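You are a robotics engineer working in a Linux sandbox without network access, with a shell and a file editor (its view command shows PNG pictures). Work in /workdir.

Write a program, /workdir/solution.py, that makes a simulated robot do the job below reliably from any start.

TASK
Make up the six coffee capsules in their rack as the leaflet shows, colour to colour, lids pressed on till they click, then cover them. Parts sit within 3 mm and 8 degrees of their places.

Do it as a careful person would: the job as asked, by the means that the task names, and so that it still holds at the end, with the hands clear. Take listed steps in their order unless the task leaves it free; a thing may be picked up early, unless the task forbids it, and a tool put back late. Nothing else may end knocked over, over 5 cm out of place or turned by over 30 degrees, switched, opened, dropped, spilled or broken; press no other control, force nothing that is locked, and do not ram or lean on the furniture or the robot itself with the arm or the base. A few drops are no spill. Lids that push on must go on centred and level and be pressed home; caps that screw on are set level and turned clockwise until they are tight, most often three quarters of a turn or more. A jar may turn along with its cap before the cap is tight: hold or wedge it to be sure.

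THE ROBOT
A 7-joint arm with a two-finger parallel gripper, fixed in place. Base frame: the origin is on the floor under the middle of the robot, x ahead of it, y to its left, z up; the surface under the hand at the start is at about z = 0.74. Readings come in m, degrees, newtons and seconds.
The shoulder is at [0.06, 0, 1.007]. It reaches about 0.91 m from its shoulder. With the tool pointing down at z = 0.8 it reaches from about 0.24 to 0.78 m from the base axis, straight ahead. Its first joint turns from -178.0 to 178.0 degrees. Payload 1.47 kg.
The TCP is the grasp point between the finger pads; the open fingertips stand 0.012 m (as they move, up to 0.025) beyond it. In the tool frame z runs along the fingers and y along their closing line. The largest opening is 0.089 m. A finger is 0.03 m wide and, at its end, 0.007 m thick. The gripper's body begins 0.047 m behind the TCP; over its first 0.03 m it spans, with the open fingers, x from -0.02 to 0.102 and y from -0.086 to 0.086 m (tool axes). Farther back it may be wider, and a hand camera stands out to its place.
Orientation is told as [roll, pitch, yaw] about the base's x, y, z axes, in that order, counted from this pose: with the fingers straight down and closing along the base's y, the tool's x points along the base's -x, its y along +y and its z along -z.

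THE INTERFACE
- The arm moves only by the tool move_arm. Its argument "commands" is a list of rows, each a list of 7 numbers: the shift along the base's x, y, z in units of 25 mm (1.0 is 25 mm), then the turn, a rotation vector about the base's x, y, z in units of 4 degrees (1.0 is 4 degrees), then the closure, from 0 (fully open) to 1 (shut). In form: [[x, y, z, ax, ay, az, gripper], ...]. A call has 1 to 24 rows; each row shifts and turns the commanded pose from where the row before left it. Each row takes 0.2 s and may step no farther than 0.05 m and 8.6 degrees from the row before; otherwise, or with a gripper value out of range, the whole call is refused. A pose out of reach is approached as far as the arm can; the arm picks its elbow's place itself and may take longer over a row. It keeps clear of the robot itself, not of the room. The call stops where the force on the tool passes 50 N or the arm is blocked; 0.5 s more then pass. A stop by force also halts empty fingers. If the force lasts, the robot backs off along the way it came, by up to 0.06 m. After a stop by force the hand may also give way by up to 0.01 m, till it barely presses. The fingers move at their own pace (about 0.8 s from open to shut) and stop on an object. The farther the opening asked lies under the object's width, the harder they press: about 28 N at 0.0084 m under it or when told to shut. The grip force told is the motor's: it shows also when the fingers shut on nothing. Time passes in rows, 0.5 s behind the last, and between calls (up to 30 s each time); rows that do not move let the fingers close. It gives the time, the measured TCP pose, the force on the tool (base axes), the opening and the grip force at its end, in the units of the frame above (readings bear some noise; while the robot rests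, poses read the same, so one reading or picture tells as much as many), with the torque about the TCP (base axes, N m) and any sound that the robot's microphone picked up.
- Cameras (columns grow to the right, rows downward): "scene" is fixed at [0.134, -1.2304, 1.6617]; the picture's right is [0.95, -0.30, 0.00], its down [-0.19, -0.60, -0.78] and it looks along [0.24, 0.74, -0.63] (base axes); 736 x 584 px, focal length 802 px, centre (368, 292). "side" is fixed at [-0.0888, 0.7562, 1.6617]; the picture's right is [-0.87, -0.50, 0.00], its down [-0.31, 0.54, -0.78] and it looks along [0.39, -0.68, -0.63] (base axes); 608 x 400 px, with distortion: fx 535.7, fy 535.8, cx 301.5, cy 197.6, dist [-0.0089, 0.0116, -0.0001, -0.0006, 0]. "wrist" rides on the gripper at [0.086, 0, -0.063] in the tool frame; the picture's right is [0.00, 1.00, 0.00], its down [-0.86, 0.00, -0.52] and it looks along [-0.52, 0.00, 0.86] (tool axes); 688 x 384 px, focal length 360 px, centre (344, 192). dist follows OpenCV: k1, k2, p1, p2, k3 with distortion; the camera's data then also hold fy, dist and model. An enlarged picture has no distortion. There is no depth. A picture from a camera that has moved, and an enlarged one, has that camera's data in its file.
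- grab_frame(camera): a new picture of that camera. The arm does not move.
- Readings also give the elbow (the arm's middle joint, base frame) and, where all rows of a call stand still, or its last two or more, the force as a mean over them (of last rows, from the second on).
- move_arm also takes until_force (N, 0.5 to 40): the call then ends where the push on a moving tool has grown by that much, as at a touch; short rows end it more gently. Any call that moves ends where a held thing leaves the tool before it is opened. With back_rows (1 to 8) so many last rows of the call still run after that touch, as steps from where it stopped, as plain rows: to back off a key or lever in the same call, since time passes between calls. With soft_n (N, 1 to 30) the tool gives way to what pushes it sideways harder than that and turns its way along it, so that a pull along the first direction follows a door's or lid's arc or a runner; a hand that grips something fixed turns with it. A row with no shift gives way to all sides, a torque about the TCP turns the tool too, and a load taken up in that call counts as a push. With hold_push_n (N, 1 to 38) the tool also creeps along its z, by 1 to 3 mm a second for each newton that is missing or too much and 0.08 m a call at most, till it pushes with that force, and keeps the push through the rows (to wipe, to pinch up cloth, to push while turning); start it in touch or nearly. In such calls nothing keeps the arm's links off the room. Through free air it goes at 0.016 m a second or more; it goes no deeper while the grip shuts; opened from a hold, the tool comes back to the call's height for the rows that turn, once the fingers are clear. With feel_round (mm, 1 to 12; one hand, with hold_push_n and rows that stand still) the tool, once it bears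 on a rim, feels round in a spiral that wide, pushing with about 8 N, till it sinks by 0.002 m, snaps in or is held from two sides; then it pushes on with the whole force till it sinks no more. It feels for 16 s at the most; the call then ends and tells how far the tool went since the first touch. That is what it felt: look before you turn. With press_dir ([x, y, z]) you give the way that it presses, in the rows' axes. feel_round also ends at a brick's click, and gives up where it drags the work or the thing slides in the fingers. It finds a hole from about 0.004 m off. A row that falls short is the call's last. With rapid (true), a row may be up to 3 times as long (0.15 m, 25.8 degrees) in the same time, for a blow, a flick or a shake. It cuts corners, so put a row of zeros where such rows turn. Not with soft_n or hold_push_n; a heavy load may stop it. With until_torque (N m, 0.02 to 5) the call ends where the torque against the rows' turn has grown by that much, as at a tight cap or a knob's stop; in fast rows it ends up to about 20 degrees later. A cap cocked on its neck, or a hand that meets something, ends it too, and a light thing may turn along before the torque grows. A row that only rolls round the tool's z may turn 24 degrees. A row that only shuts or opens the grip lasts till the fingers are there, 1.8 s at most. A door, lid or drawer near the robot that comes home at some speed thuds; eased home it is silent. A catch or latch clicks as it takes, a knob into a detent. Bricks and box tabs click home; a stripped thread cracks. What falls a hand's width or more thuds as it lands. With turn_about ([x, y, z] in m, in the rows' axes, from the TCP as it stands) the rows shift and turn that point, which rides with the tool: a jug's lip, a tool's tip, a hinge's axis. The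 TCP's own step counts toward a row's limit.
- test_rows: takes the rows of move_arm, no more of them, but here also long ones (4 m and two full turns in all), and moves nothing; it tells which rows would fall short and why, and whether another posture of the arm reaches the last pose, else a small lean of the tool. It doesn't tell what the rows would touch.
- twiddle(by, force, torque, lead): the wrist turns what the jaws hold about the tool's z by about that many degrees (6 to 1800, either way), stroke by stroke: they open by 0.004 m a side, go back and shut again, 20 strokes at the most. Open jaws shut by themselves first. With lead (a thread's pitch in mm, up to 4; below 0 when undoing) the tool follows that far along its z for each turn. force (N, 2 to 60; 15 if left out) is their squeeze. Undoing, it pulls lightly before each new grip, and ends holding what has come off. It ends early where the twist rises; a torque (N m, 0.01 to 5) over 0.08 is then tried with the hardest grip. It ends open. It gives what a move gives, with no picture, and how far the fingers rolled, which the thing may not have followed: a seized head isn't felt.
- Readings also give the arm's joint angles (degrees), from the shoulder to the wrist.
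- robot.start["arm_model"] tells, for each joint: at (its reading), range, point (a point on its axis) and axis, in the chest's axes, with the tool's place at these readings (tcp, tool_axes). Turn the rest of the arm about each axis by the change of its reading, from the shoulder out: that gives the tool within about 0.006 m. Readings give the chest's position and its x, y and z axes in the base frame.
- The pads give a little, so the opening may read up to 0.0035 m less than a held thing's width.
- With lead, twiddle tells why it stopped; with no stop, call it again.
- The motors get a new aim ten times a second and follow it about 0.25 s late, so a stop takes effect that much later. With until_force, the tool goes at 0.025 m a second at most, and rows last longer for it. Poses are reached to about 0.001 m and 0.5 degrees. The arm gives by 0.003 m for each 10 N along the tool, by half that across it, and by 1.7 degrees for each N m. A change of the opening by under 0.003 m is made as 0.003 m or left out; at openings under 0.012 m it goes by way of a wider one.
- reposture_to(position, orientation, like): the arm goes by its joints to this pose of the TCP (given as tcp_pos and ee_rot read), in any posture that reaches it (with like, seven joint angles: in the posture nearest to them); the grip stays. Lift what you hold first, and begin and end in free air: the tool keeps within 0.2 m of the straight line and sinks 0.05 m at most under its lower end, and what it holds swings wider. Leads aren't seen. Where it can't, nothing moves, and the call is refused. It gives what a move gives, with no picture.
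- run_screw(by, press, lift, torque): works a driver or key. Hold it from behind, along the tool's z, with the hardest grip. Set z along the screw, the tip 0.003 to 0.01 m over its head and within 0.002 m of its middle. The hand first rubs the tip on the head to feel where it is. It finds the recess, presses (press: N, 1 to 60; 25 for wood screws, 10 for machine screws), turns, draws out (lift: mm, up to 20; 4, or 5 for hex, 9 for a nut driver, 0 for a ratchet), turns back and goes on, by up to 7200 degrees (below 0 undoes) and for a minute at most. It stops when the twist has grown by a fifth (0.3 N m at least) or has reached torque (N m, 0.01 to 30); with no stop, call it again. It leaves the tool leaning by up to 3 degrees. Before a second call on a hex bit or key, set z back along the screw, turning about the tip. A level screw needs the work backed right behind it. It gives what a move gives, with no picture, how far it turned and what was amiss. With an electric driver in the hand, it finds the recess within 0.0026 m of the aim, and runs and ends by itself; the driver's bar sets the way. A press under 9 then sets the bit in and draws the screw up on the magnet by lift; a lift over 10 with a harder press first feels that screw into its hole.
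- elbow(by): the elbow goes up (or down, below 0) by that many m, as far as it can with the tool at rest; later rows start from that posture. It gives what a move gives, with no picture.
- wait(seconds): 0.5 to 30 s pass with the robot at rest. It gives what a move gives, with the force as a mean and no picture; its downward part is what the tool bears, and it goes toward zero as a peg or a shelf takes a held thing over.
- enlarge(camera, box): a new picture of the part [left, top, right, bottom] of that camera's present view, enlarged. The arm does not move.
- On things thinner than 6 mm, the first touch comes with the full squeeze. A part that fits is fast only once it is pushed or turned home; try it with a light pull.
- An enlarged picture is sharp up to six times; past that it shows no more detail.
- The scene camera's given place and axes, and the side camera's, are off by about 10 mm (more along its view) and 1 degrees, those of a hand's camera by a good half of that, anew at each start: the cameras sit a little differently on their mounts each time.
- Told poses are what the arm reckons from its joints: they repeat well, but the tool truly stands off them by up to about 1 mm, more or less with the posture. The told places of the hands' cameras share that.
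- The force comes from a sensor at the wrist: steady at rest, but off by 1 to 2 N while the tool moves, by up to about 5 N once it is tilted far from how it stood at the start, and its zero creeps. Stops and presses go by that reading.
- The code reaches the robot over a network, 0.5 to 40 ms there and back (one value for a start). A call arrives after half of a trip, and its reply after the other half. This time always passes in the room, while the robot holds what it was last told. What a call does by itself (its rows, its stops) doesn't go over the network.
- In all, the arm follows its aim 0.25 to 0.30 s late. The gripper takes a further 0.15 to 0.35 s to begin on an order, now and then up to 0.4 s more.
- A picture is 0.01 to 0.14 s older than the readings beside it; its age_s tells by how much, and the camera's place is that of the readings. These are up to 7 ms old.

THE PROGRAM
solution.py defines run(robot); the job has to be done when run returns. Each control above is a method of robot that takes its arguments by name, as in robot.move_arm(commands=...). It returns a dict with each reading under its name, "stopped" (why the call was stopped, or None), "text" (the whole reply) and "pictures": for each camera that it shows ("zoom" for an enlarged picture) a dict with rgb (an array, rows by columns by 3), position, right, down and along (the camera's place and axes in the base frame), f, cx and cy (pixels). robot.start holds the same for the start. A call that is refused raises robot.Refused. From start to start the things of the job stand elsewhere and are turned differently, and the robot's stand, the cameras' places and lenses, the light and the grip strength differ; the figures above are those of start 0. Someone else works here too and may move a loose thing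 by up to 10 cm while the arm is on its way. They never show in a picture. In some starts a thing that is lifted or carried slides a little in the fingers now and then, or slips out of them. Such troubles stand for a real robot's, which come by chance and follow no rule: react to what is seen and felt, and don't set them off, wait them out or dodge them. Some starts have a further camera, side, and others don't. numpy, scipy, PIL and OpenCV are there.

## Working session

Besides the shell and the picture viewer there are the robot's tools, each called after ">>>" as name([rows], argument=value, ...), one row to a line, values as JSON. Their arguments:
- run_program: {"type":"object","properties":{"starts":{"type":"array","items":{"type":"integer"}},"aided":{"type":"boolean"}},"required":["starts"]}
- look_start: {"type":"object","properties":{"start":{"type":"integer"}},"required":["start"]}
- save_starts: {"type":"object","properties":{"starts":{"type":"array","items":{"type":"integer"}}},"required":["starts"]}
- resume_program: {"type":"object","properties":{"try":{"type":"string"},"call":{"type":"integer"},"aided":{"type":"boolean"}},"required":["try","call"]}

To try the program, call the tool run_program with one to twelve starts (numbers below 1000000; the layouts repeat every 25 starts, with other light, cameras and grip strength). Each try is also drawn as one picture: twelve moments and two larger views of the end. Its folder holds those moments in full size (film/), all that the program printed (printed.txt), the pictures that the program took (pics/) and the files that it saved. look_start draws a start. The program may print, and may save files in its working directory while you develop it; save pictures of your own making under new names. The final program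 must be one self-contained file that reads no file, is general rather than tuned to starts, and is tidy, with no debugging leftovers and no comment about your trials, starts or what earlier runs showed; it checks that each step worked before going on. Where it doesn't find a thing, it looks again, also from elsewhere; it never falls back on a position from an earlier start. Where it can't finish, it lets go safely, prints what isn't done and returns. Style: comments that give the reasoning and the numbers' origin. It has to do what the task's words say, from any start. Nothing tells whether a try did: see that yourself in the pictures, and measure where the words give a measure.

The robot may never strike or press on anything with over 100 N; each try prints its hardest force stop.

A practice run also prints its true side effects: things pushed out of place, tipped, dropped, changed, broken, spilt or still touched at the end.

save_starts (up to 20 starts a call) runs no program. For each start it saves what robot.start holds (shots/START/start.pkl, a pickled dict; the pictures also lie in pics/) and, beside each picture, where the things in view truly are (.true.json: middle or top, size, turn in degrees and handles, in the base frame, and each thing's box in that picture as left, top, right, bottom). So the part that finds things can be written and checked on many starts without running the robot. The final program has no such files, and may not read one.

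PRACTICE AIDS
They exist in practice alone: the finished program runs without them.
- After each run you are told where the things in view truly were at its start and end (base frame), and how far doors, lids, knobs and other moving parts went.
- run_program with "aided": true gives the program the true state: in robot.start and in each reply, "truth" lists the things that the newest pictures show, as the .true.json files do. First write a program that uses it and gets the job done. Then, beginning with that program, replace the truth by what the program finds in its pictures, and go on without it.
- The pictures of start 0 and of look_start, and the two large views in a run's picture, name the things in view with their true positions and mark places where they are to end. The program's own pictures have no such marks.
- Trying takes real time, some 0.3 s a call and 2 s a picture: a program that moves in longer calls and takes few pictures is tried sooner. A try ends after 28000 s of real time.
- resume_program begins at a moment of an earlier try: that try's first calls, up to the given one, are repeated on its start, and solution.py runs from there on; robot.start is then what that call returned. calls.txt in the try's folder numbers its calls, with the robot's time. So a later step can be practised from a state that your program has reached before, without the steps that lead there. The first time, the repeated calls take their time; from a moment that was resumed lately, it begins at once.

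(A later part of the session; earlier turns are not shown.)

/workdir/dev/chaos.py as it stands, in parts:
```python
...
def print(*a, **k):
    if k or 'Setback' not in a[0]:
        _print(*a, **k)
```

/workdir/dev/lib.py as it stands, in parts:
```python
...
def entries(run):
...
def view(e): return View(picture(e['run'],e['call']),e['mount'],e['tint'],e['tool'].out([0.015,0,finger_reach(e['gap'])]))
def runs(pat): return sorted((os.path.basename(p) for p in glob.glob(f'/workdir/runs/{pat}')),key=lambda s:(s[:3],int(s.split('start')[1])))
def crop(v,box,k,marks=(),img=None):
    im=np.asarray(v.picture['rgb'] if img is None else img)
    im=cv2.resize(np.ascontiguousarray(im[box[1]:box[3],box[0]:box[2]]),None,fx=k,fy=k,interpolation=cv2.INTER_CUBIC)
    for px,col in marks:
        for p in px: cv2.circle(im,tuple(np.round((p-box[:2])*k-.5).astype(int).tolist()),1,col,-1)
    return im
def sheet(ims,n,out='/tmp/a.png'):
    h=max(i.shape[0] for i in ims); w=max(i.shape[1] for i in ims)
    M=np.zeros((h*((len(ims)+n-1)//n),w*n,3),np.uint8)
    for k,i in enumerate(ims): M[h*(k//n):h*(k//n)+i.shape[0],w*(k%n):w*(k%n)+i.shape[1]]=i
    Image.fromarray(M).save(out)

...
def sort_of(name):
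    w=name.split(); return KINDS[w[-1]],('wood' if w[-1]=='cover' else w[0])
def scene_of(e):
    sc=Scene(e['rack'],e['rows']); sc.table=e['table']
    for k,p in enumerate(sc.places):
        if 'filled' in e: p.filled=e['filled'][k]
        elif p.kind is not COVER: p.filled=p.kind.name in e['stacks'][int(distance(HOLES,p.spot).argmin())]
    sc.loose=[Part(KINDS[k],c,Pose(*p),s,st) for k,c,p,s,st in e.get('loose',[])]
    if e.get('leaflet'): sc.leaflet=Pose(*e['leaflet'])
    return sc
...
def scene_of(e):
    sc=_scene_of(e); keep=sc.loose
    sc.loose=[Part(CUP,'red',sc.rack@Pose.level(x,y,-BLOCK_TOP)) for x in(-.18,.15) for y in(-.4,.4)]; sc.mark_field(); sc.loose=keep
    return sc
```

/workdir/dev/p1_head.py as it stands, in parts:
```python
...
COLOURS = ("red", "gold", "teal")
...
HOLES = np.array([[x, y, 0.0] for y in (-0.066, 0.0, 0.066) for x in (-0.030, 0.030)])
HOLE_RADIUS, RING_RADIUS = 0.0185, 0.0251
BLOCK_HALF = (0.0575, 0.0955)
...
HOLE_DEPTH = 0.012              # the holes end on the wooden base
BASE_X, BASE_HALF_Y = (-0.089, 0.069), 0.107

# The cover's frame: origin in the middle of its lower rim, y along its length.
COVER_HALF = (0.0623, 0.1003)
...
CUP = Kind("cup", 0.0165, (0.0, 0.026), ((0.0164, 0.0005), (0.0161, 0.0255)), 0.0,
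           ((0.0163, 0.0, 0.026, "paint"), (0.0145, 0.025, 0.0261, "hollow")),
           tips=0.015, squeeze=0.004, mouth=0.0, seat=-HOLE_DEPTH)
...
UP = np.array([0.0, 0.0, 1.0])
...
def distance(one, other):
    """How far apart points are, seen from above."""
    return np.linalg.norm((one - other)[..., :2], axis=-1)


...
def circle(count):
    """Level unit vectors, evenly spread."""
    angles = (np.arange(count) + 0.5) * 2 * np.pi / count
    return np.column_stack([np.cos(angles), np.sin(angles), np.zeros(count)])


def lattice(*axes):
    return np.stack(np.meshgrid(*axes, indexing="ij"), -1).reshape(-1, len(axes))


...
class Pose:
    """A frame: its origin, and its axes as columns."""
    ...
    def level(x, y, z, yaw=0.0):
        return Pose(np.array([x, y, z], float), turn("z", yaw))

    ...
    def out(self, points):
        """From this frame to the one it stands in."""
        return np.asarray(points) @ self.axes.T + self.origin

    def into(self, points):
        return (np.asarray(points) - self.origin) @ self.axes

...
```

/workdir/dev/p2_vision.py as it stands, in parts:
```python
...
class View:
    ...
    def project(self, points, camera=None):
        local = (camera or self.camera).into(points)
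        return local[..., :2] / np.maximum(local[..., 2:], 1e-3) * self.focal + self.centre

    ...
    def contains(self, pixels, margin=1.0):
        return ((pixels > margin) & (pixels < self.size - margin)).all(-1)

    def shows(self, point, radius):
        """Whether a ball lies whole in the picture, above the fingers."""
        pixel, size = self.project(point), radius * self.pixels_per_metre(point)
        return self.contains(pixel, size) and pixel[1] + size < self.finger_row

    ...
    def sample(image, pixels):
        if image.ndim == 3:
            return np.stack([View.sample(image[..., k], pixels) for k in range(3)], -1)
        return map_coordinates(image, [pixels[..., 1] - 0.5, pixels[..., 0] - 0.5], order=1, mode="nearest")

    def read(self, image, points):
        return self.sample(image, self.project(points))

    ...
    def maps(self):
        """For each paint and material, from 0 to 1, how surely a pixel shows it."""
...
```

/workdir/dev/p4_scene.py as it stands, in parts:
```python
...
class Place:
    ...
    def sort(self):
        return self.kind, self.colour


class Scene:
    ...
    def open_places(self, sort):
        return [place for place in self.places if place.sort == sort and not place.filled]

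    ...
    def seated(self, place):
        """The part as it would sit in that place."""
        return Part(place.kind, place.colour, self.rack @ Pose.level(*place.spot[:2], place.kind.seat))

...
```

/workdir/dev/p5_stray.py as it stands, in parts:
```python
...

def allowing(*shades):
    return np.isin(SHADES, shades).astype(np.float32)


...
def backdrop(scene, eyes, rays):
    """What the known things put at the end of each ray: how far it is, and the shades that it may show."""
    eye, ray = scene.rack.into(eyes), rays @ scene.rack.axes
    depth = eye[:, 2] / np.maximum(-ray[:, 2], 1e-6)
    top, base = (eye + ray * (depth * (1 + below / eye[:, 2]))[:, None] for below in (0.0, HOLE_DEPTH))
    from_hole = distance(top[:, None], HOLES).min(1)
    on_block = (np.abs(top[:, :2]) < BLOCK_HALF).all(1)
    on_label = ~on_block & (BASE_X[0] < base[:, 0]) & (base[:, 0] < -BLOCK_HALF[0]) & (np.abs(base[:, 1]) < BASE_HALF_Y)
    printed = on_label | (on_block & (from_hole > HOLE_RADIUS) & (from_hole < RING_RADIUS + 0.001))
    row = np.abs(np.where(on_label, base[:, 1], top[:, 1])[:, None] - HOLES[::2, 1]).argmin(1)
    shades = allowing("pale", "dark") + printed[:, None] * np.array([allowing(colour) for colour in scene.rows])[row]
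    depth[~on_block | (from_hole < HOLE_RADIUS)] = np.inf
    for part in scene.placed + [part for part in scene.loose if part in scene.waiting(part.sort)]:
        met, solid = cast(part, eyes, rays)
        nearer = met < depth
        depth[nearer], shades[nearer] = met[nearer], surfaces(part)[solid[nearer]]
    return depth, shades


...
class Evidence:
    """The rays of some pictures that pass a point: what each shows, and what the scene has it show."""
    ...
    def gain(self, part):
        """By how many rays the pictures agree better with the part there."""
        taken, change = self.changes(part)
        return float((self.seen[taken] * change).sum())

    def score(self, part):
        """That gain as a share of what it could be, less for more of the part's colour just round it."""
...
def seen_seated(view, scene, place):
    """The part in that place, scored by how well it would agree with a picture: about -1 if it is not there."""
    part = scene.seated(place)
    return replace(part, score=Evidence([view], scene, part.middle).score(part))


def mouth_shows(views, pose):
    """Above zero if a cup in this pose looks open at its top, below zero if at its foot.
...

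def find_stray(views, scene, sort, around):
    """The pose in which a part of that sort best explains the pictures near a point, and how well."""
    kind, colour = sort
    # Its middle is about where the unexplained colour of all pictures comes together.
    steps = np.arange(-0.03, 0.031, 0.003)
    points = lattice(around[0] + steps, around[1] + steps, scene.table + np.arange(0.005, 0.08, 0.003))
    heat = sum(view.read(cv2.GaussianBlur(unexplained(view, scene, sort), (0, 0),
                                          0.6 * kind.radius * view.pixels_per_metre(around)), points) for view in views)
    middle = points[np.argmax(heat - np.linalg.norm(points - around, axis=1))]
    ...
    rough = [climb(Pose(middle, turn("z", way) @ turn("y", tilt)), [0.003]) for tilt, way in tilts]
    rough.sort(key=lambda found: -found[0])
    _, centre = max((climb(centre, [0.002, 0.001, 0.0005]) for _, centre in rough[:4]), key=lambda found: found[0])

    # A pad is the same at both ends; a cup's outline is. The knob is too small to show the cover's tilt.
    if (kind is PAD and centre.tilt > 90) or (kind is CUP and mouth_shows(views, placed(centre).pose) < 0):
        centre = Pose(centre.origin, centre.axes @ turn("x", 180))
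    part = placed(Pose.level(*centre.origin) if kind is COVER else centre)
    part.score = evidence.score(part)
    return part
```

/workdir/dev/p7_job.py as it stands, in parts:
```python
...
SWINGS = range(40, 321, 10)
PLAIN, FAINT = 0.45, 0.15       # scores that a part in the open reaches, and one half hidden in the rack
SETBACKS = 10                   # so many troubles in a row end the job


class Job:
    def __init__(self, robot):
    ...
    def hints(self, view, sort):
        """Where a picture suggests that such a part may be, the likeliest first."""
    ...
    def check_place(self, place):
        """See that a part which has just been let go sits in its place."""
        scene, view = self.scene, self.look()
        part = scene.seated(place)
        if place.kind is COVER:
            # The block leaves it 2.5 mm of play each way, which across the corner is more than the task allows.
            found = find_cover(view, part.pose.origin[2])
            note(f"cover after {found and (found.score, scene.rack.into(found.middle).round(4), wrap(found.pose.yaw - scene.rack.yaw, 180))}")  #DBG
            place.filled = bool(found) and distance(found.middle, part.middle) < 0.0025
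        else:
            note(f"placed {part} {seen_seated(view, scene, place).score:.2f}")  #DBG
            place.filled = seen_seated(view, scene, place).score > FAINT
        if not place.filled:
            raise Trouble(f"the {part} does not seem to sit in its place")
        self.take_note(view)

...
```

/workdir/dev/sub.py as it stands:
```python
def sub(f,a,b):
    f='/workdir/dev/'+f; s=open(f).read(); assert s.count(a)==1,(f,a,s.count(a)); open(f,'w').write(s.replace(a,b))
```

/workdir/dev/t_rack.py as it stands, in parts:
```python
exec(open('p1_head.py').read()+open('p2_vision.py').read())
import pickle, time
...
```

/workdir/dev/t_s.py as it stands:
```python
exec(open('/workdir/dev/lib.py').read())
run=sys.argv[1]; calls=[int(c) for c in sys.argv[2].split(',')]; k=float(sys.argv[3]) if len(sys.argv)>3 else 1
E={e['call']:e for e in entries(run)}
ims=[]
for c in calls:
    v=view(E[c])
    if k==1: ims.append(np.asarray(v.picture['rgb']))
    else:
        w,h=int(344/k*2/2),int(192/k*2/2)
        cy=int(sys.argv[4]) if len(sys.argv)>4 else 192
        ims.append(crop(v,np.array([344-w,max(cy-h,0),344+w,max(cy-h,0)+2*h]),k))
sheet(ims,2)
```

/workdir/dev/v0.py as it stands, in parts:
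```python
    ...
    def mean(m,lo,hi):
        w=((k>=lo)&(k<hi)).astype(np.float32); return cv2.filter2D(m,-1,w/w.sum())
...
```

```bash
cd /workdir/dev && cat > t_hole.py <<'E'
exec(open('/workdir/dev/lib.py').read())
ims=[]
for run,last in (('020_start25',118),('020_start33',99),('020_start33',358)):
    E=[e for e in entries(run) if e['call']<=last][-3:]
    for e in E:
        v=view(e); sc=scene_of(e)
        hole=sc.rack.out([0.03,-0.066 if '25' in run else 0.066,0.005])
        c=v.project(hole).astype(int)
        ims.append(crop(v,np.array([c[0]-80,max(c[1]-65,0),c[0]+80,max(c[1]-65,0)+130]),2.5))
sheet(ims,3)
E
python3 t_hole.py
```

```text
(no output)
```

View /tmp/a.png

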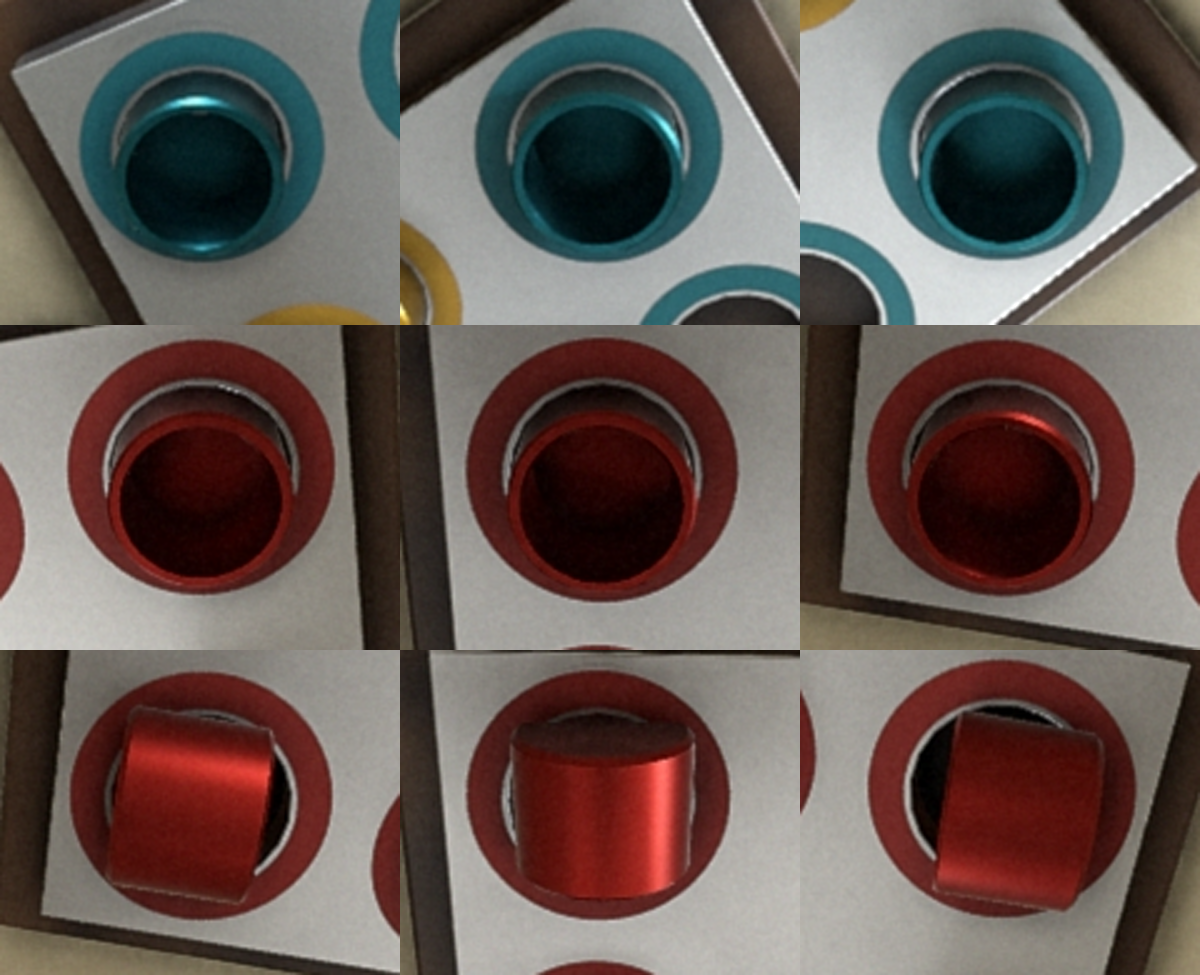

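```bash
cd /workdir/dev && cat > t_mouth.py <<'E'
exec(open('/workdir/dev/lib.py').read())
def metric(v,pose):
    eye=pose.into(v.camera.origin); out=circle(36); far=out[out@eye<0]
    top=UP*CUP.body[1]
    L=lambda pts: np.log(v.read(v.rgb,pose.out(pts)).max(1)+5)
    rim=np.max([L(far*r+top) for r in (0.0148,0.0155,0.0162)],axis=0); inner=L(far*0.0115+top)
    return np.median(rim-inner)
rows=[]
for run in runs('01[4-9]*')+runs('020*'):
    try: E=entries(run)
    except Exception: continue
    for e in E:
        if not e['truth'] or e['name'] or e['tag'] not in ('check_place','examine','looks_at','search'): continue
        v=None
        for t in e['truth']:
            if not t['name'].endswith('cup'): continue
            loc=e['rack'].into(t['centre']); k=distance(HOLES,loc).argmin()
            if distance(HOLES[k],loc)>0.012 or loc[2]>0.02: continue
            if any(np.linalg.norm((np.array(o['centre'])-t['centre'])[:2])<0.02 for o in e['truth'] if o is not t and 'rack' not in o['name']): continue
            if 'filled' in e and any(e['filled'][6:]): continue
            pose=e['rack']@Pose.level(*HOLES[k][:2],CUP.seat)
            v=v or view(e)
            if not v.shows(pose.out(CUP.middle),0.02) or np.linalg.norm(v.camera.origin-pose.origin)>0.25: continue
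            rows.append((run,e['call'],e['tag'],t['name'],t.get('tilt',0),round(float(metric(v,pose)),2),round(float(mouth_shows([v],pose)),2)))
pickle.dump(rows,open('/tmp/m.pkl','wb'))
for c in COLOURS:
    m=np.array([r[5] for r in rows if r[3].startswith(c) and (r[4] or 0)<5]); print(c,len(m),np.percentile(m,(0,1,5,50,100)).round(2))
for r in rows:
    if (r[4] or 0)>=5 or r[5]<0.35: print(r)
E
time python3 t_mouth.py
```

```text
red 109 [0.74 0.93 1.   1.6  1.92]
gold 148 [0.63 0.68 0.73 1.33 1.63]
teal 122 [0.83 0.98 1.2  2.16 2.66]
('019_start9', 73, 'looks_at', 'gold capsule cup', 28, 0.54, 0.37)
('019_start9', 75, 'looks_at', 'gold capsule cup', 28, 0.77, 0.37)
('019_start9', 77, 'looks_at', 'gold capsule cup', 28, 0.74, 0.37)
('020_start25', 224, 'looks_at', 'teal capsule cup', 29, 0.33, 0.37)
('020_start25', 226, 'looks_at', 'teal capsule cup', 29, 0.7, 0.37)
('020_start27', 151, 'looks_at', 'gold capsule cup', 37, -0.05, 0.37)
('020_start27', 153, 'looks_at', 'gold capsule cup', 37, 0.76, 0.17)
('020_start27', 155, 'looks_at', 'gold capsule cup', 37, 0.82, 0.37)
('020_start27', 196, 'looks_at', 'gold capsule cup', 24, 0.69, 0.37)
('020_start27', 198, 'looks_at', 'gold capsule cup', 24, 0.36, 0.37)
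('020_start27', 200, 'looks_at', 'gold capsule cup', 24, 0.25, 0.37)
('020_start33', 129, 'check_place', 'red capsule cup', 90, -0.1, 0.26)
real	0m5.673s
user	0m5.318s
sys	0m0.223s
```

```bash
cd /workdir/dev && cat > t_mouth2.py <<'E'
exec(open('/workdir/dev/lib.py').read())
import re
exec(open('t_mouth.py').read().split('rows=[]')[0].split('\n',1)[1])
for run in runs('01[5-9]*')+runs('020*'):
    try: E=entries(run)
    except Exception: continue
    for l in open(f'/workdir/runs/{run}/dev.txt'):
        m=re.match(r'\[(\d+)\] stray (\w+ \w+) ([-\d.]+) at \[(.*?)\] tilt (\d+).*truth (.*)',l)
        if not m or 'cover' in l: continue
        at=np.array(m.group(4).split(),float)/1e3
        if distance(HOLES,at).min()>0.012: continue
        es=[e for e in E if e['call']<=int(m.group(1))][-3:]
        vs=[view(e) for e in es]; sc=scene_of(es[-1]); sort=sort_of(m.group(2))
        pl=[p for p in sc.open_places(sort) if distance(p.spot,at)<0.013]
        if not pl: continue
        s=sc.seated(pl[0]); ev=Evidence(vs,sc,s.middle); st=find_stray(vs,sc,sort,s.middle)
        print(run,m.group(1),m.group(2),'logged',m.group(3),m.group(5),'truth',m.group(6)[-5:],'| now %.2f %.0f gain %.0f | seated %.2f gain %.0f'%(st.score,st.pose.tilt,ev.gain(st),ev.score(s),ev.gain(s)),[round(float(metric(v,s.pose)),2) for v in vs] if sort[0] is CUP else '')
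E
time python3 t_mouth2.py
```

```text
016_start4 129 red cup logged 0.85 90 truth ), 0) | now 0.85 90 gain 1654 | seated 0.81 gain 1615 [1.09, 1.54, 1.33]
016_start4 163 red cup logged 0.85 88 truth ), 0) | now 0.85 87 gain 1645 | seated 0.80 gain 1602 [1.05, 1.52, 1.08]
017_start11 200 teal cup logged 0.88 87 truth ), 0) | now 0.87 90 gain 1737 | seated 0.85 gain 1717 [1.89, 1.69, 1.05]
019_start1 354 red lid logged 0.92 2 truth ), 0) | now 0.93 2 gain 909 | seated 0.64 gain 756 
019_start3 329 gold pad logged 0.40 12 truth ), 0) | now 0.43 14 gain 225 | seated 0.26 gain 153 
019_start9 77 gold cup logged 0.94 35 truth , 28) | now 0.93 28 gain 1822 | seated 0.84 gain 1698 [0.54, 0.77, 0.74]
019_start9 327 gold pad logged 0.61 14 truth ), 0) | now 0.57 2 gain 336 | seated 0.58 gain 332 
020_start25 118 teal cup logged 0.88 93 truth ), 0) | now 0.87 90 gain 1723 | seated 0.84 gain 1698 [0.96, 1.6, 1.77]
020_start25 164 teal cup logged 0.87 88 truth ), 0) | now 0.87 92 gain 1706 | seated 0.83 gain 1668 [0.83, 1.56, 1.8]
020_start27 155 gold cup logged 0.87 35 truth , 37) | now 0.86 36 gain 1566 | seated 0.65 gain 1350 [-0.05, 0.76, 0.82]
020_start27 200 gold cup logged 0.93 27 truth , 24) | now 0.93 28 gain 1853 | seated 0.87 gain 1771 [0.69, 0.36, 0.25]
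020_start27 518 red lid logged 0.92 1 truth ), 0) | now 0.91 1 gain 952 | seated 0.81 gain 944 
020_start27 580 teal lid logged 0.93 2 truth None | now 0.92 2 gain 984 | seated 0.86 gain 985 
020_start27 683 teal lid logged 0.90 1 truth None | now 0.90 4 gain 997 | seated 0.87 gain 992 
020_start30 283 teal pad logged 0.72 1 truth ), 0) | now 0.71 8 gain 447 | seated 0.62 gain 377 
020_start30 384 gold lid logged 0.87 1 truth ), 0) | now 0.88 2 gain 833 | seated 0.63 gain 717 
020_start30 528 teal lid logged 0.90 3 truth None | now 0.91 2 gain 925 | seated 0.80 gain 869 
020_start33 99 red cup logged 0.87 90 truth ), 0) | now 0.87 88 gain 1715 | seated 0.82 gain 1658 [1.41, 1.5, 1.02]
020_start33 358 red cup logged 0.94 93 truth , 90) | now 0.94 93 gain 1799 | seated 0.81 gain 1666 [0.06, -0.23, -0.19]
real	0m28.358s
user	0m33.830s
sys	0m0.467s
```

```bash
cd /workdir/dev && sed -i "s/if sort\[0\] is CUP else '')/if sort[0] is CUP else '',[round(float(metric(v,st.pose)),2) for v in vs])/; s/if not m or 'cover' in l/if not m or 'cup' not in l/" t_mouth2.py && python3 t_mouth2.py 2>&1 | grep -v Warn | cut -c1-200
```

```text
016_start4 129 red cup logged 0.85 90 truth ), 0) | now 0.85 90 gain 1654 | seated 0.81 gain 1615 [1.09, 1.54, 1.33] [0.14, 0.03, -0.01]
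016_start4 163 red cup logged 0.85 88 truth ), 0) | now 0.85 87 gain 1645 | seated 0.80 gain 1602 [1.05, 1.52, 1.08] [0.07, -0.01, -0.02]
017_start11 200 teal cup logged 0.88 87 truth ), 0) | now 0.87 90 gain 1737 | seated 0.85 gain 1717 [1.89, 1.69, 1.05] [-0.04, 0.12, 0.17]
019_start9 77 gold cup logged 0.94 35 truth , 28) | now 0.93 28 gain 1822 | seated 0.84 gain 1698 [0.54, 0.77, 0.74] [0.89, 0.67, 1.16]
020_start25 118 teal cup logged 0.88 93 truth ), 0) | now 0.87 90 gain 1723 | seated 0.84 gain 1698 [0.96, 1.6, 1.77] [0.23, -0.07, 0.15]
020_start25 164 teal cup logged 0.87 88 truth ), 0) | now 0.87 92 gain 1706 | seated 0.83 gain 1668 [0.83, 1.56, 1.8] [0.18, 0.07, 0.04]
020_start27 155 gold cup logged 0.87 35 truth , 37) | now 0.86 36 gain 1566 | seated 0.65 gain 1350 [-0.05, 0.76, 0.82] [0.53, 0.72, 0.93]
020_start27 200 gold cup logged 0.93 27 truth , 24) | now 0.93 28 gain 1853 | seated 0.87 gain 1771 [0.69, 0.36, 0.25] [0.99, 0.44, 0.16]
020_start33 99 red cup logged 0.87 90 truth ), 0) | now 0.87 88 gain 1715 | seated 0.82 gain 1658 [1.41, 1.5, 1.02] [0.03, -0.0, 0.28]
020_start33 358 red cup logged 0.94 93 truth , 90) | now 0.94 93 gain 1799 | seated 0.81 gain 1666 [0.06, -0.23, -0.19] [0.0, 0.27, 0.0]
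```

```bash
cd /workdir/dev && python3 - <<'E'
from sub import sub
sub('p5_stray.py','''def find_stray(views, scene, sort, around):''','''def rim_shows(view, pose):
    """How much lighter (log) a cup's far rim is than the shade just inside it: 0.6 or more for a true rim."""
    out = circle(36)
    far = out[out @ pose.into(view.camera.origin) < 0]
    inside, *rim = (np.log(view.read(view.rgb, pose.out(far * radius + UP * CUP.body[1])).max(1) + 5)
                    for radius in (0.0115, 0.0148, 0.0155, 0.0162))
    return float(np.median(np.max(rim, axis=0) - inside))


def find_stray(views, scene, sort, around):''')
sub('p5_stray.py','''    part.score = evidence.score(part)
    return part''','''    # Within the ring of its own colour a cup has hardly any outline; only its rim tells that it is seated.
    for seated in map(scene.seated, scene.open_places(sort) if kind is CUP else []):
        rims, rival = ([rim_shows(view, each.pose) for view in views] for each in (seated, part))
        if distance(seated.middle, part.middle) < 0.008 and min(rims) > RIM and sum(rims) > sum(rival):
            part = seated
    return replace(part, score=evidence.score(part))''')
sub('p5_stray.py','''def allowing(*shades):''','''PLAIN, FAINT = 0.45, 0.15       # scores that a part in the open reaches, and one half hidden in the rack
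RIM = 0.3                       # half of what rim_shows gives for the faintest rim, a gold one


def allowing(*shades):''')
sub('p7_job.py','''PLAIN, FAINT = 0.45, 0.15       # scores that a part in the open reaches, and one half hidden in the rack
''','')
sub('p7_job.py','''            place.filled = seen_seated(view, scene, place).score > FAINT
''','''            is_open = place.kind is not CUP or rim_shows(view, part.pose) > RIM
            place.filled = is_open and seen_seated(view, scene, place).score > FAINT
''')
E
python3 t_mouth2.py 2>&1 | grep -v Warn | cut -c1-100; awk -F'[][]' '$2>=730' /workdir/runs/020_start27/dev.txt | grep -v "stance\|track" | cut -c1-200 | head -60
```

```text
016_start4 129 red cup logged 0.85 90 truth ), 0) | now 0.81 0 gain 1615 | seated 0.81 gain 1615 [1.
016_start4 163 red cup logged 0.85 88 truth ), 0) | now 0.81 0 gain 1602 | seated 0.80 gain 1602 [1.
017_start11 200 teal cup logged 0.88 87 truth ), 0) | now 0.85 0 gain 1717 | seated 0.85 gain 1717 [
019_start9 77 gold cup logged 0.94 35 truth , 28) | now 0.93 28 gain 1822 | seated 0.84 gain 1698 [0
020_start25 118 teal cup logged 0.88 93 truth ), 0) | now 0.84 0 gain 1698 | seated 0.84 gain 1698 [
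020_start25 164 teal cup logged 0.87 88 truth ), 0) | now 0.83 0 gain 1668 | seated 0.83 gain 1668 [
020_start27 155 gold cup logged 0.87 35 truth , 37) | now 0.86 36 gain 1566 | seated 0.65 gain 1350 
020_start27 200 gold cup logged 0.93 27 truth , 24) | now 0.93 28 gain 1853 | seated 0.87 gain 1771 
020_start33 99 red cup logged 0.87 90 truth ), 0) | now 0.82 0 gain 1658 | seated 0.82 gain 1658 [1.
020_start33 358 red cup logged 0.94 93 truth , 90) | now 0.94 93 gain 1799 | seated 0.81 gain 1666 [
[734] stray gold lid 0.77 at [-109.   -6.  -16.] tilt 2 mouth -0.46 truth (array([-0.6, -0.4, -0.2]), 0)
[734] == take gold lid True
[737] saw gold lid (0.87, array([ 0.3852, -0.2056,  0.7442])) mouth -0.16
[741]    truth pick: off [ 0.2 -0.5  0.8] tilt 0
[741] load 0.57 shift [ 0.3 -0.   0. ] yaw 0.0
[746] CHAOS late dropped gold lid at [-35.   3.  71.]
[746] TROUBLE chaos (tool in rack [-35.   3.  71.])
[752] rack 1.00 [ 0.5 -0.5  0. ] 0.01
[752] == search gold lid
[755] hints -0.64 [-30.   0.  14.]
[758] hints -0.65 [-30.   0.  14.]
[761] hints -0.80 [-30.   0.  14.]
[764] hints -0.56 [-30.   0.  14.]
[767] hints 
[769] hints 
[771] hints -0.64 [-30.   0.  14.]
[773] hints -0.66 [-30.   0.  14.]
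[775] hints 
[777] hints 
[779] hints 
[782] hints 
[784] hints 
[786] hints 
[788] hints -0.57 [-30.   0.  14.]
[790] hints -0.68 [-30.   0.  14.]
[792] hints 
[794] hints 
[794] TROUBLE a gold lid is nowhere to be seen (tool in rack [-393. -276.  358.])
[794] == search gold lid
[797] hints -0.55 [-30.   0.  14.]
[800] hints 
[802] hints 
[804] hints -0.94 [ 221. -308.  -14.], -0.69 [-30.   0.  14.]
[806] hints -0.65 [-30.   0.  14.]
[808] hints 
[810] hints 
[812] hints 
[815] hints 
[817] hints 
[819] hints 
[821] hints 0.00 [ 228. -297.    1.], -0.55 [-30.   0.  14.]
[823] hints -0.67 [-30.   0.  14.]
[825] hints 
[827] hints 
[827] TROUBLE a gold lid is nowhere to be seen (tool in rack [-391. -277.  358.])
[827] == search gold lid
[830] hints -0.56 [-30.   0.  14.]
[833] hints 
[835] hints 
[837] hints -0.94 [ 220. -310.  -19.], -0.69 [-30.   0.  14.]
[839] hints -0.67 [-30.   0.  14.]
[841] hints 
[843] hints 
[845] hints 
[848] hints 
[850] hints 
[852] hints 
[854] hints -0.61 [-30.   0.  14.]
[856] hints -0.68 [-30.   0.  14.]
[858] hints 
```

```bash
cd /workdir/dev && python3 t_s.py 020_start27 755,758,761,764
```

```text
(no output)
```

View /tmp/a.png

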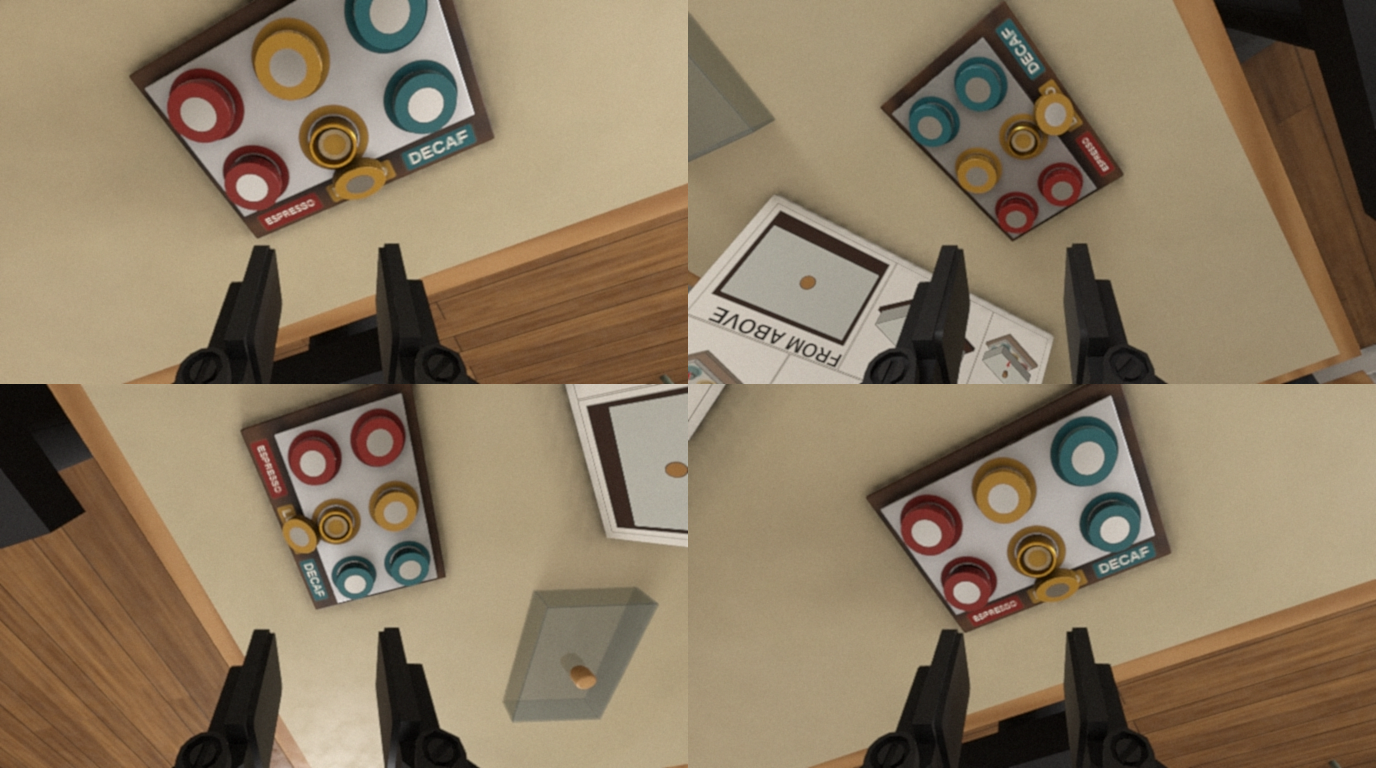

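```bash
cd /workdir/dev && cat > t_label.py <<'E'
exec(open('/workdir/dev/lib.py').read())
ims=[]
for run in ['016_start1','016_start2','016_start3','016_start4','017_start7','017_start8','017_start9','017_start11']:
    for e in entries(run):
        if e['tag']!='check_place': continue
        v=view(e); xs=np.arange(-0.095,-0.05,0.00025); ys=np.arange(-0.115,0.115,0.00025)
        g=e['rack'].out(lattice(xs,ys,[-HOLE_DEPTH])); px=v.project(g)
        if (v.contains(px)&(px[:,1]<v.finger_row+60)).mean()>0.85:
            ims.append(v.sample(v.rgb,px).reshape(len(xs),len(ys),3).clip(0,255).astype(np.uint8))
            out=[]
            for k,c in enumerate(e['rows']):
                m=v.sample(v.maps[c],px).reshape(len(xs),len(ys))>0.5
                m&=(np.abs(ys-HOLES[2*k,1])<0.034)[None]&(xs<-0.061)[:,None]
                i,j=np.nonzero(m)
                if len(i): out.append((np.percentile(xs[i],(0.5,99.5))*1e3).round(1).tolist()+(np.percentile(ys[j]-HOLES[2*k,1],(0.5,99.5))*1e3).round(1).tolist())
            print(run,e['call'],out)
            break
sheet(ims[:5],1)
E
python3 t_label.py
```

```text
016_start1 93 [[-85.8, -61.2, -28.2, 26.8], [-85.8, -61.2, -27.7, 26.8], [-87.0, -61.2, -28.5, 27.8]]
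016_start2 57 [[-85.0, -61.2, -27.2, 27.3], [-87.2, -61.2, -27.2, 11.5], [-86.0, -61.2, -23.7, 28.5]]
016_start3 60 [[-85.0, -61.2, -28.0, 27.0], [-86.5, -61.2, -27.7, 27.0], [-85.8, -61.2, -28.7, 27.8]]
016_start4 89 [[-85.2, -61.2, -27.5, 5.8], [-85.8, -61.2, -27.2, 27.5], [-86.2, -61.2, -28.2, 27.8]]
017_start7 100 [[-85.0, -61.2, -27.2, 27.5], [-84.5, -61.5, -27.0, 27.5], [-85.8, -61.5, -27.5, 28.5]]
017_start8 106 [[-85.0, -61.2, -27.5, 27.2], [-84.7, -61.5, -27.2, 27.3], [-86.0, -61.5, -28.0, 28.3]]
017_start9 69 [[-85.5, -61.5, -19.5, 27.5], [-86.0, -61.2, -27.5, 27.3], [-86.2, -61.2, -10.4, 28.0]]
017_start11 111 [[-85.5, -61.2, -27.5, 27.3], [-86.2, -61.2, -27.5, 27.5], [-86.2, -61.2, -11.2, 28.0]]
```

View /tmp/a.png

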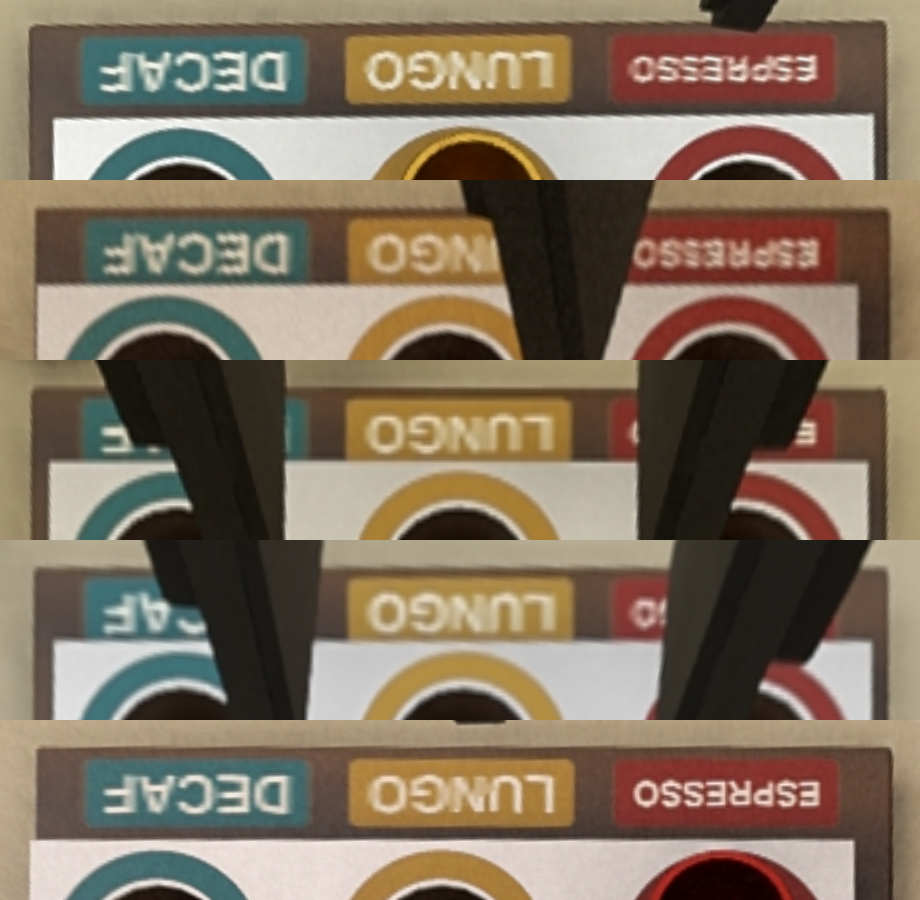

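```bash
cd /workdir/dev && python3 - <<'E'
from sub import sub
sub('p1_head.py','''BASE_X, BASE_HALF_Y = (-0.089, 0.069), 0.107
''','''BASE_X, BASE_HALF_Y = (-0.089, 0.069), 0.107
LABEL_X, LABEL_HALF = -0.0773, (0.009, 0.029)   # on the base, before each row
''')
sub('p5_stray.py','''    on_label = ~on_block & (BASE_X[0] < base[:, 0]) & (base[:, 0] < -BLOCK_HALF[0]) & (np.abs(base[:, 1]) < BASE_HALF_Y)
    printed = on_label | (on_block & (from_hole > HOLE_RADIUS) & (from_hole < RING_RADIUS + 0.001))
    row = np.abs(np.where(on_label, base[:, 1], top[:, 1])[:, None] - HOLES[::2, 1]).argmin(1)
''','''    row = np.abs(np.where(on_block, top[:, 1], base[:, 1])[:, None] - HOLES[::2, 1]).argmin(1)
    on_label = (np.abs(base[:, 0] - LABEL_X) < LABEL_HALF[0]) & (np.abs(base[:, 1] - HOLES[2 * row, 1]) < LABEL_HALF[1])
    printed = np.where(on_block, (from_hole > HOLE_RADIUS) & (from_hole < RING_RADIUS + 0.001), on_label)
''')
E
cat > t_hint.py <<'E'
exec(open('/workdir/dev/lib.py').read())
exec(open('/workdir/dev/p7_job.py').read())
def note(t): LOG.append(t)
import re
class J(Job):
    def __init__(s): pass
for run in sys.argv[1:]:
  for run in runs(run):
    E={e['call']:e for e in entries(run)}; sort=None; n=0
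    for l in open(f'/workdir/runs/{run}/dev.txt'):
        m=re.match(r'\[(\d+)\] == search (.*)',l)
        if m: sort=sort_of(m.group(2)); name=m.group(2); n=0
        m=re.match(r'\[(\d+)\] hints (.*)',l)
        if m and int(m.group(1)) in E and n<4:
            n+=1
            e=E[int(m.group(1))]; j=J(); j.scene=scene_of(e); LOG=[]
            j.hints(view(e),sort)
            print(run,m.group(1),name,'| was',re.sub(' +',' ',m.group(2)),'| now',re.sub(' +',' ',LOG[0][6:]))
E
time python3 t_hint.py 020_start27 020_start30 | cut -c1-220 | head -70
```

```text
020_start27 62 red cup | was 0.90 [20. 89. 7.], 0.90 [17. 90. 1.], -0.25 [30. 66. 1.], -0.70 [-30. 66. 1.] | now 0.90 [20. 89. 7.], 0.90 [17. 90. 1.], -0.25 [30. 66. 1.], -0.70 [-30. 66. 1.]
020_start27 148 gold cup | was 0.93 [-39. 5. -8.], 0.60 [-30. -0. 1.] | now 0.92 [-39. 5. -8.], 0.60 [-30. -0. 1.]
020_start27 193 gold cup | was 0.94 [-32. -2. -0.], 0.82 [-30. -0. 1.] | now 0.94 [-32. -2. -0.], 0.82 [-30. -0. 1.]
020_start27 377 teal lid | was 0.86 [ 36. -139. -8.], -0.76 [ 30. -66. 14.], -0.84 [-30. -66. 14.] | now 0.86 [ 36. -139. -8.], -0.76 [ 30. -66. 14.], -0.78 [-30. -66. 14.]
020_start27 399 teal lid | was 0.84 [ -28. -201. -4.], -0.79 [ 30. -66. 14.] | now 0.84 [ -28. -201. -4.], -0.79 [ 30. -66. 14.]
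020_start27 421 teal lid | was 0.83 [ -33. -207. -4.], -0.75 [ 30. -66. 14.] | now 0.83 [ -33. -207. -4.], -0.75 [ 30. -66. 14.]
020_start27 443 teal lid | was 0.87 [ -39. -191. -11.], -0.76 [ 30. -66. 14.] | now 0.87 [ -39. -191. -11.], -0.76 [ 30. -66. 14.]
020_start27 465 teal lid | was 0.77 [ -42. -192. -7.], -0.77 [ 30. -66. 14.] | now 0.77 [ -42. -192. -7.], -0.77 [ 30. -66. 14.]
020_start27 511 red lid | was 0.91 [28. 67. 8.], 0.79 [30. 66. 14.] | now 0.91 [28. 67. 8.], 0.79 [30. 66. 14.]
020_start27 573 teal lid | was 0.92 [ 29. -65. 10.], 0.82 [ 30. -66. 14.], -0.89 [-30. -66. 14.] | now 0.92 [ 29. -65. 10.], 0.82 [ 30. -66. 14.], -0.82 [-30. -66. 14.]
020_start27 676 teal lid | was 0.92 [-32. -65. 9.], 0.92 [-32. -65. 9.], 0.86 [-30. -66. 14.] | now 0.88 [-32. -65. 10.], 0.89 [-31. -66. 12.], 0.85 [-30. -66. 14.]
020_start27 727 gold lid | was 0.56 [-102. -8. -7.], -0.90 [-30. -0. 14.] | now 0.50 [-100. -8. -4.], -0.88 [-30. -0. 14.]
020_start27 755 gold lid | was -0.64 [-30. 0. 14.] | now 0.75 [-71. -1. -4.], -0.74 [-30. 0. 14.]
020_start27 758 gold lid | was -0.65 [-30. 0. 14.] | now 0.73 [-71. -4. 9.], 0.67 [-70. -3. 4.], -0.65 [-30. 0. 14.]
020_start27 761 gold lid | was -0.80 [-30. 0. 14.] | now 0.63 [-70. -3. -5.], 0.65 [-70. -4. -5.], -0.83 [-30. 0. 14.]
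020_start27 764 gold lid | was -0.56 [-30. 0. 14.] | now -0.49 [-30. 0. 14.]
020_start27 797 gold lid | was -0.55 [-30. 0. 14.] | now 0.74 [-71. -2. -3.], -0.49 [-30. 0. 14.]
020_start27 800 gold lid | was  | now 
020_start27 802 gold lid | was  | now 
020_start27 804 gold lid | was -0.94 [ 221. -308. -14.], -0.69 [-30. 0. 14.] | now 0.69 [-70. -2. -5.], -0.74 [-30. 0. 14.]
020_start27 830 gold lid | was -0.56 [-30. 0. 14.] | now -0.50 [-30. 0. 14.]
020_start27 833 gold lid | was  | now 
020_start27 835 gold lid | was  | now 
020_start27 837 gold lid | was -0.94 [ 220. -310. -19.], -0.69 [-30. 0. 14.] | now 0.69 [-70. -2. -6.], 0.72 [-70. -2. -5.], -0.72 [ 274. -419. -141.], -0.75 [-30. 0. 14.]
020_start27 868 gold lid | was -0.73 [-30. -0. 14.] | now 0.78 [-70. -2. -3.], -0.88 [-30. -0. 14.]
020_start27 871 gold lid | was  | now 
020_start27 873 gold lid | was  | now 
020_start27 875 gold lid | was -0.83 [ 272. -414. -137.], -0.71 [-30. -0. 14.] | now -0.96 [ 217. -299. -5.], -0.77 [-30. -0. 14.]
020_start27 901 gold lid | was -0.62 [-30. -0. 14.] | now -0.55 [-30. -0. 14.]
020_start27 904 gold lid | was  | now 
020_start27 906 gold lid | was  | now 
020_start27 908 gold lid | was -0.82 [ 222. -316. -24.], -0.77 [-30. -0. 14.] | now 0.67 [-69. -2. -4.], 0.72 [-69. -2. -5.], -0.63 [ 232. -332. -43.], -0.83 [-30. -0. 14.]
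020_start27 934 gold lid | was -0.57 [-30. -0. 14.] | now 0.73 [-72. -2. -4.], -0.47 [-30. -0. 14.]
020_start27 937 gold lid | was  | now 
020_start27 939 gold lid | was  | now 
020_start27 941 gold lid | was -0.62 [-30. -0. 14.] | now -0.68 [-30. -0. 14.]
020_start27 972 gold lid | was -0.70 [-30. -0. 14.] | now -0.77 [-30. -0. 14.]
020_start27 975 gold lid | was  | now 
020_start27 977 gold lid | was  | now 
020_start27 979 gold lid | was -0.65 [-30. -0. 14.] | now 0.74 [-70. -3. -5.], -0.71 [-30. -0. 14.]
020_start27 1005 gold lid | was -0.82 [-30. -0. 14.] | now 0.80 [-69. -2. -3.], -0.97 [-30. -0. 14.]
020_start27 1008 gold lid | was  | now 
020_start27 1010 gold lid | was  | now 
020_start27 1012 gold lid | was -0.95 [ 271. -410. -133.], -0.70 [-30. -0. 14.] | now 0.71 [-70. -3. -5.], 0.70 [-69. -2. -4.], -0.81 [ 274. -419. -139.], -0.75 [-30. -0. 14.]
020_start30 220 gold pad | was 0.73 [-114. 10. -0.], -1.01 [-30. -0. 1.] | now 0.73 [-114. 10. -0.], -1.01 [-30. -0. 1.]
020_start30 276 teal pad | was 0.82 [-31. -66. -0.], 0.79 [-30. -66. 1.] | now 0.82 [-31. -66. -0.], 0.79 [-30. -66. 1.]
020_start30 377 gold lid | was 0.61 [27. 0. -2.], 0.34 [30. 0. 14.] | now 0.61 [27. 0. -2.], 0.34 [30. 0. 14.]
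020_start30 442 red lid | was 0.77 [-115. 37. -15.], -0.82 [-30. 66. 14.] | now 0.77 [-108. 38. -0.], -0.81 [-30. 66. 14.]
020_start30 521 teal lid | was 0.89 [-31. -65. 10.], 0.68 [-30. -66. 14.] | now 0.88 [-31. -65. 10.], 0.65 [-30. -66. 14.]
real	0m39.135s
user	0m47.249s
sys	0m1.117s
```

```bash
cd /workdir/dev && awk -F'[][]' '$2>=370 && $2<=500' /workdir/runs/020_start27/dev.txt | grep -v "track\|hints" | grep -A3 "stray\|TROUBLE" | cut -c1-150 | head -60; awk -F'[][]' '$2>=384 && $2<=398' /workdir/runs/020_start27/calls_dev.txt | cut -c1-200
```

```text
[374] TROUBLE chaos (tool in rack [ 30. -67.  72.])
[374] == search teal lid
[374]    stance [-29.81, 0.544, 0.929, 180.0, 0.0] cost 0.0 room 0.128
[377]    stance [-37.347, 0.578, 0.864, 261.641, 0.0] cost 1.7 room 0.073
--
[384] stray teal lid 0.90 at [  33. -139.  -17.] tilt 169 mouth -0.05 truth None
[384] == take teal lid False
[384]    stance [-35.898, 0.578, 0.763, 130.0, 0.0] cost 41.6 room 0.015
[390]    stance [-44.991, 0.541, 0.769, 180.0, 60.0] cost 56.4 room 0.014
--
[406] stray teal lid 0.90 at [ -32. -196.  -16.] tilt 164 mouth 0.01 truth None
[406] == take teal lid False
[406]    stance [-44.426, 0.566, 0.763, 209.843, 0.0] cost 37.1 room 0.034
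[412]    stance [-44.991, 0.541, 0.769, 180.0, 60.0] cost 51.8 room 0.014
--
[428] stray teal lid 0.89 at [ -37. -203.  -17.] tilt 153 mouth 0.07 truth None
[428] == take teal lid False
[428]    stance [-45.337, 0.569, 0.766, 184.647, 10.0] cost 51.6 room 0.025
[434]    stance [-46.406, 0.566, 0.775, 121.416, -30.0] cost 57.1 room 0.021
--
[450] stray teal lid 0.91 at [ -41. -190.  -17.] tilt 165 mouth -0.00 truth None
[450] == take teal lid False
[450]    stance [-44.307, 0.56, 0.767, 218.832, -30.0] cost 41.1 room 0.034
[456]    stance [-44.991, 0.534, 0.766, 180.0, 60.0] cost 37.9 room 0.011
--
[472] stray teal lid 0.82 at [ -42. -193.   -4.] tilt 92 mouth -0.10 truth None
[472] == take teal lid False
[472]    stance [-44.958, 0.556, 0.771, 180.623, 0.0] cost 0.9 room 0.039
[478]    stance [-44.991, 0.549, 0.768, 180.0, 40.0] cost 25.9 room 0.029
[385] t 518.5 rows 4 {} p [0.5286, -0.3394, 0.8633] rot [-0.1, -0.1, 94.3] F [0.3, 0.0, -0.4] T [0.02, 0.02, -0.02] gap 0.0526 0.1 q [-48.3, 27.4, 14.5, 98.7, -7.9, 54.9, 54.9] []
[386] t 519.2 rows 1 {} p [0.5288, -0.3396, 0.8435] rot [-0.1, 0.0, 94.1] F [0.0, -0.2, -0.3] T [0.05, -0.01, -0.02] gap 0.0526 0.1 q [-47.9, 29.0, 13.9, 99.7, -8.3, 52.3, 55.3] []
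[387] t 520.2 rows 2 {} p [0.5292, -0.3386, 0.7981] rot [-0.1, 0.0, 94.2] F [0.5, -0.1, 0.1] T [0.06, 0.05, -0.02] gap 0.0526 0.0 q [-48.5, 33.3, 14.5, 101.3, -10.8, 46.6, 57.0] []
[388] t 522.3 rows 8 {'until_force': 4} p [0.5284, -0.3387, 0.7626] rot [-0.1, -0.1, 94.1] F [0.3, -0.4, -0.5] T [0.09, 0.03, -0.02] gap 0.0526 0.0 q [-47.6, 37.1, 13.2, 101.7, -11.6, 42.6, 57.5] []
[389] t 523.9 rows 1 {} p [0.5287, -0.3394, 0.7641] rot [0.0, 0.0, 94.0] F [-1.8, 0.1, 3.4] T [0.09, 0.09, 0.0] gap 0.0396 17.9 q [-47.5, 37.0, 13.2, 101.4, -11.7, 42.9, 57.6] []
[390] t 525.2 rows 4 {} p [0.5284, -0.3386, 0.8305] rot [0.0, 0.0, 94.1] F [0.4, -0.2, -0.7] T [0.07, 0.04, -0.02] gap 0.0396 18.0 q [-47.9, 30.0, 14.0, 100.4, -9.0, 50.7, 55.9] []
[391] t 528.5 rows 12 {} p [0.4427, -0.3819, 0.8365] rot [-0.4, 60.2, 134.8] F [0.2, -0.2, -0.5] T [-0.07, -0.02, -0.02] gap 0.0396 17.8 q [-77.1, 16.3, 31.0, 135.2, -175.7, 29.5, 168.1] []
[392] t 531.5 rows 12 {'until_force': 4} p [0.4424, -0.383, 0.7765] rot [-0.3, 60.2, 134.8] F [0.1, -0.2, -0.6] T [-0.08, -0.04, 0.01] gap 0.0396 17.7 q [-95.8, 35.0, 46.5, 134.9, -173.8, 39.7, 149.2]
[393] t 533.6 rows 9 {'until_force': 4} p [0.4429, -0.3826, 0.769] rot [-0.3, 60.1, 134.8] F [0.3, -0.3, -0.2] T [-0.07, -0.03, 0.01] gap 0.0396 17.9 q [-95.2, 36.4, 45.7, 134.7, -174.3, 40.6, 148.9] 
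[394] t 534.9 rows 1 {} p [0.4429, -0.3826, 0.769] rot [-0.3, 60.1, 134.8] F [0.3, -0.2, -0.6] T [-0.08, -0.03, 0.0] gap 0.0493 0.1 q [-95.2, 36.4, 45.7, 134.7, -174.3, 40.6, 148.8] []
[395] t 536.0 rows 3 {} p [0.4243, -0.364, 0.7843] rot [0.7, 60.0, 135.6] F [-0.1, -0.2, -0.5] T [-0.07, -0.05, -0.01] gap 0.0493 0.2 q [-100.2, 30.9, 50.2, 140.6, -173.7, 40.8, 150.2] []
[396] t 537.0 rows 2 {} p [0.3936, -0.3332, 0.8094] rot [0.2, 60.0, 135.1] F [0.3, 0.2, -0.7] T [-0.12, -0.05, -0.05] gap 0.0493 0.0 q [-116.8, 24.1, 65.7, 149.8, -173.4, 39.7, 152.0] []
[397] t 538.1 rows 3 {} p [0.3935, -0.3336, 0.9288] rot [0.3, 59.9, 135.2] F [0.4, -0.6, -0.7] T [-0.07, -0.04, -0.02] gap 0.0493 0.0 q [-160.4, 30.1, 109.3, 148.9, -149.6, 22.6, 125.0] []
[398] t 540.8 rows 8 {} p [0.4606, -0.3986, 0.929] rot [0.0, 0.0, 135.1] F [0.3, 0.0, -0.7] T [0.04, 0.03, -0.02] gap 0.0493 0.0 q [-98.4, 41.9, 71.6, 94.9, -41.2, 74.1, 25.9] []
```

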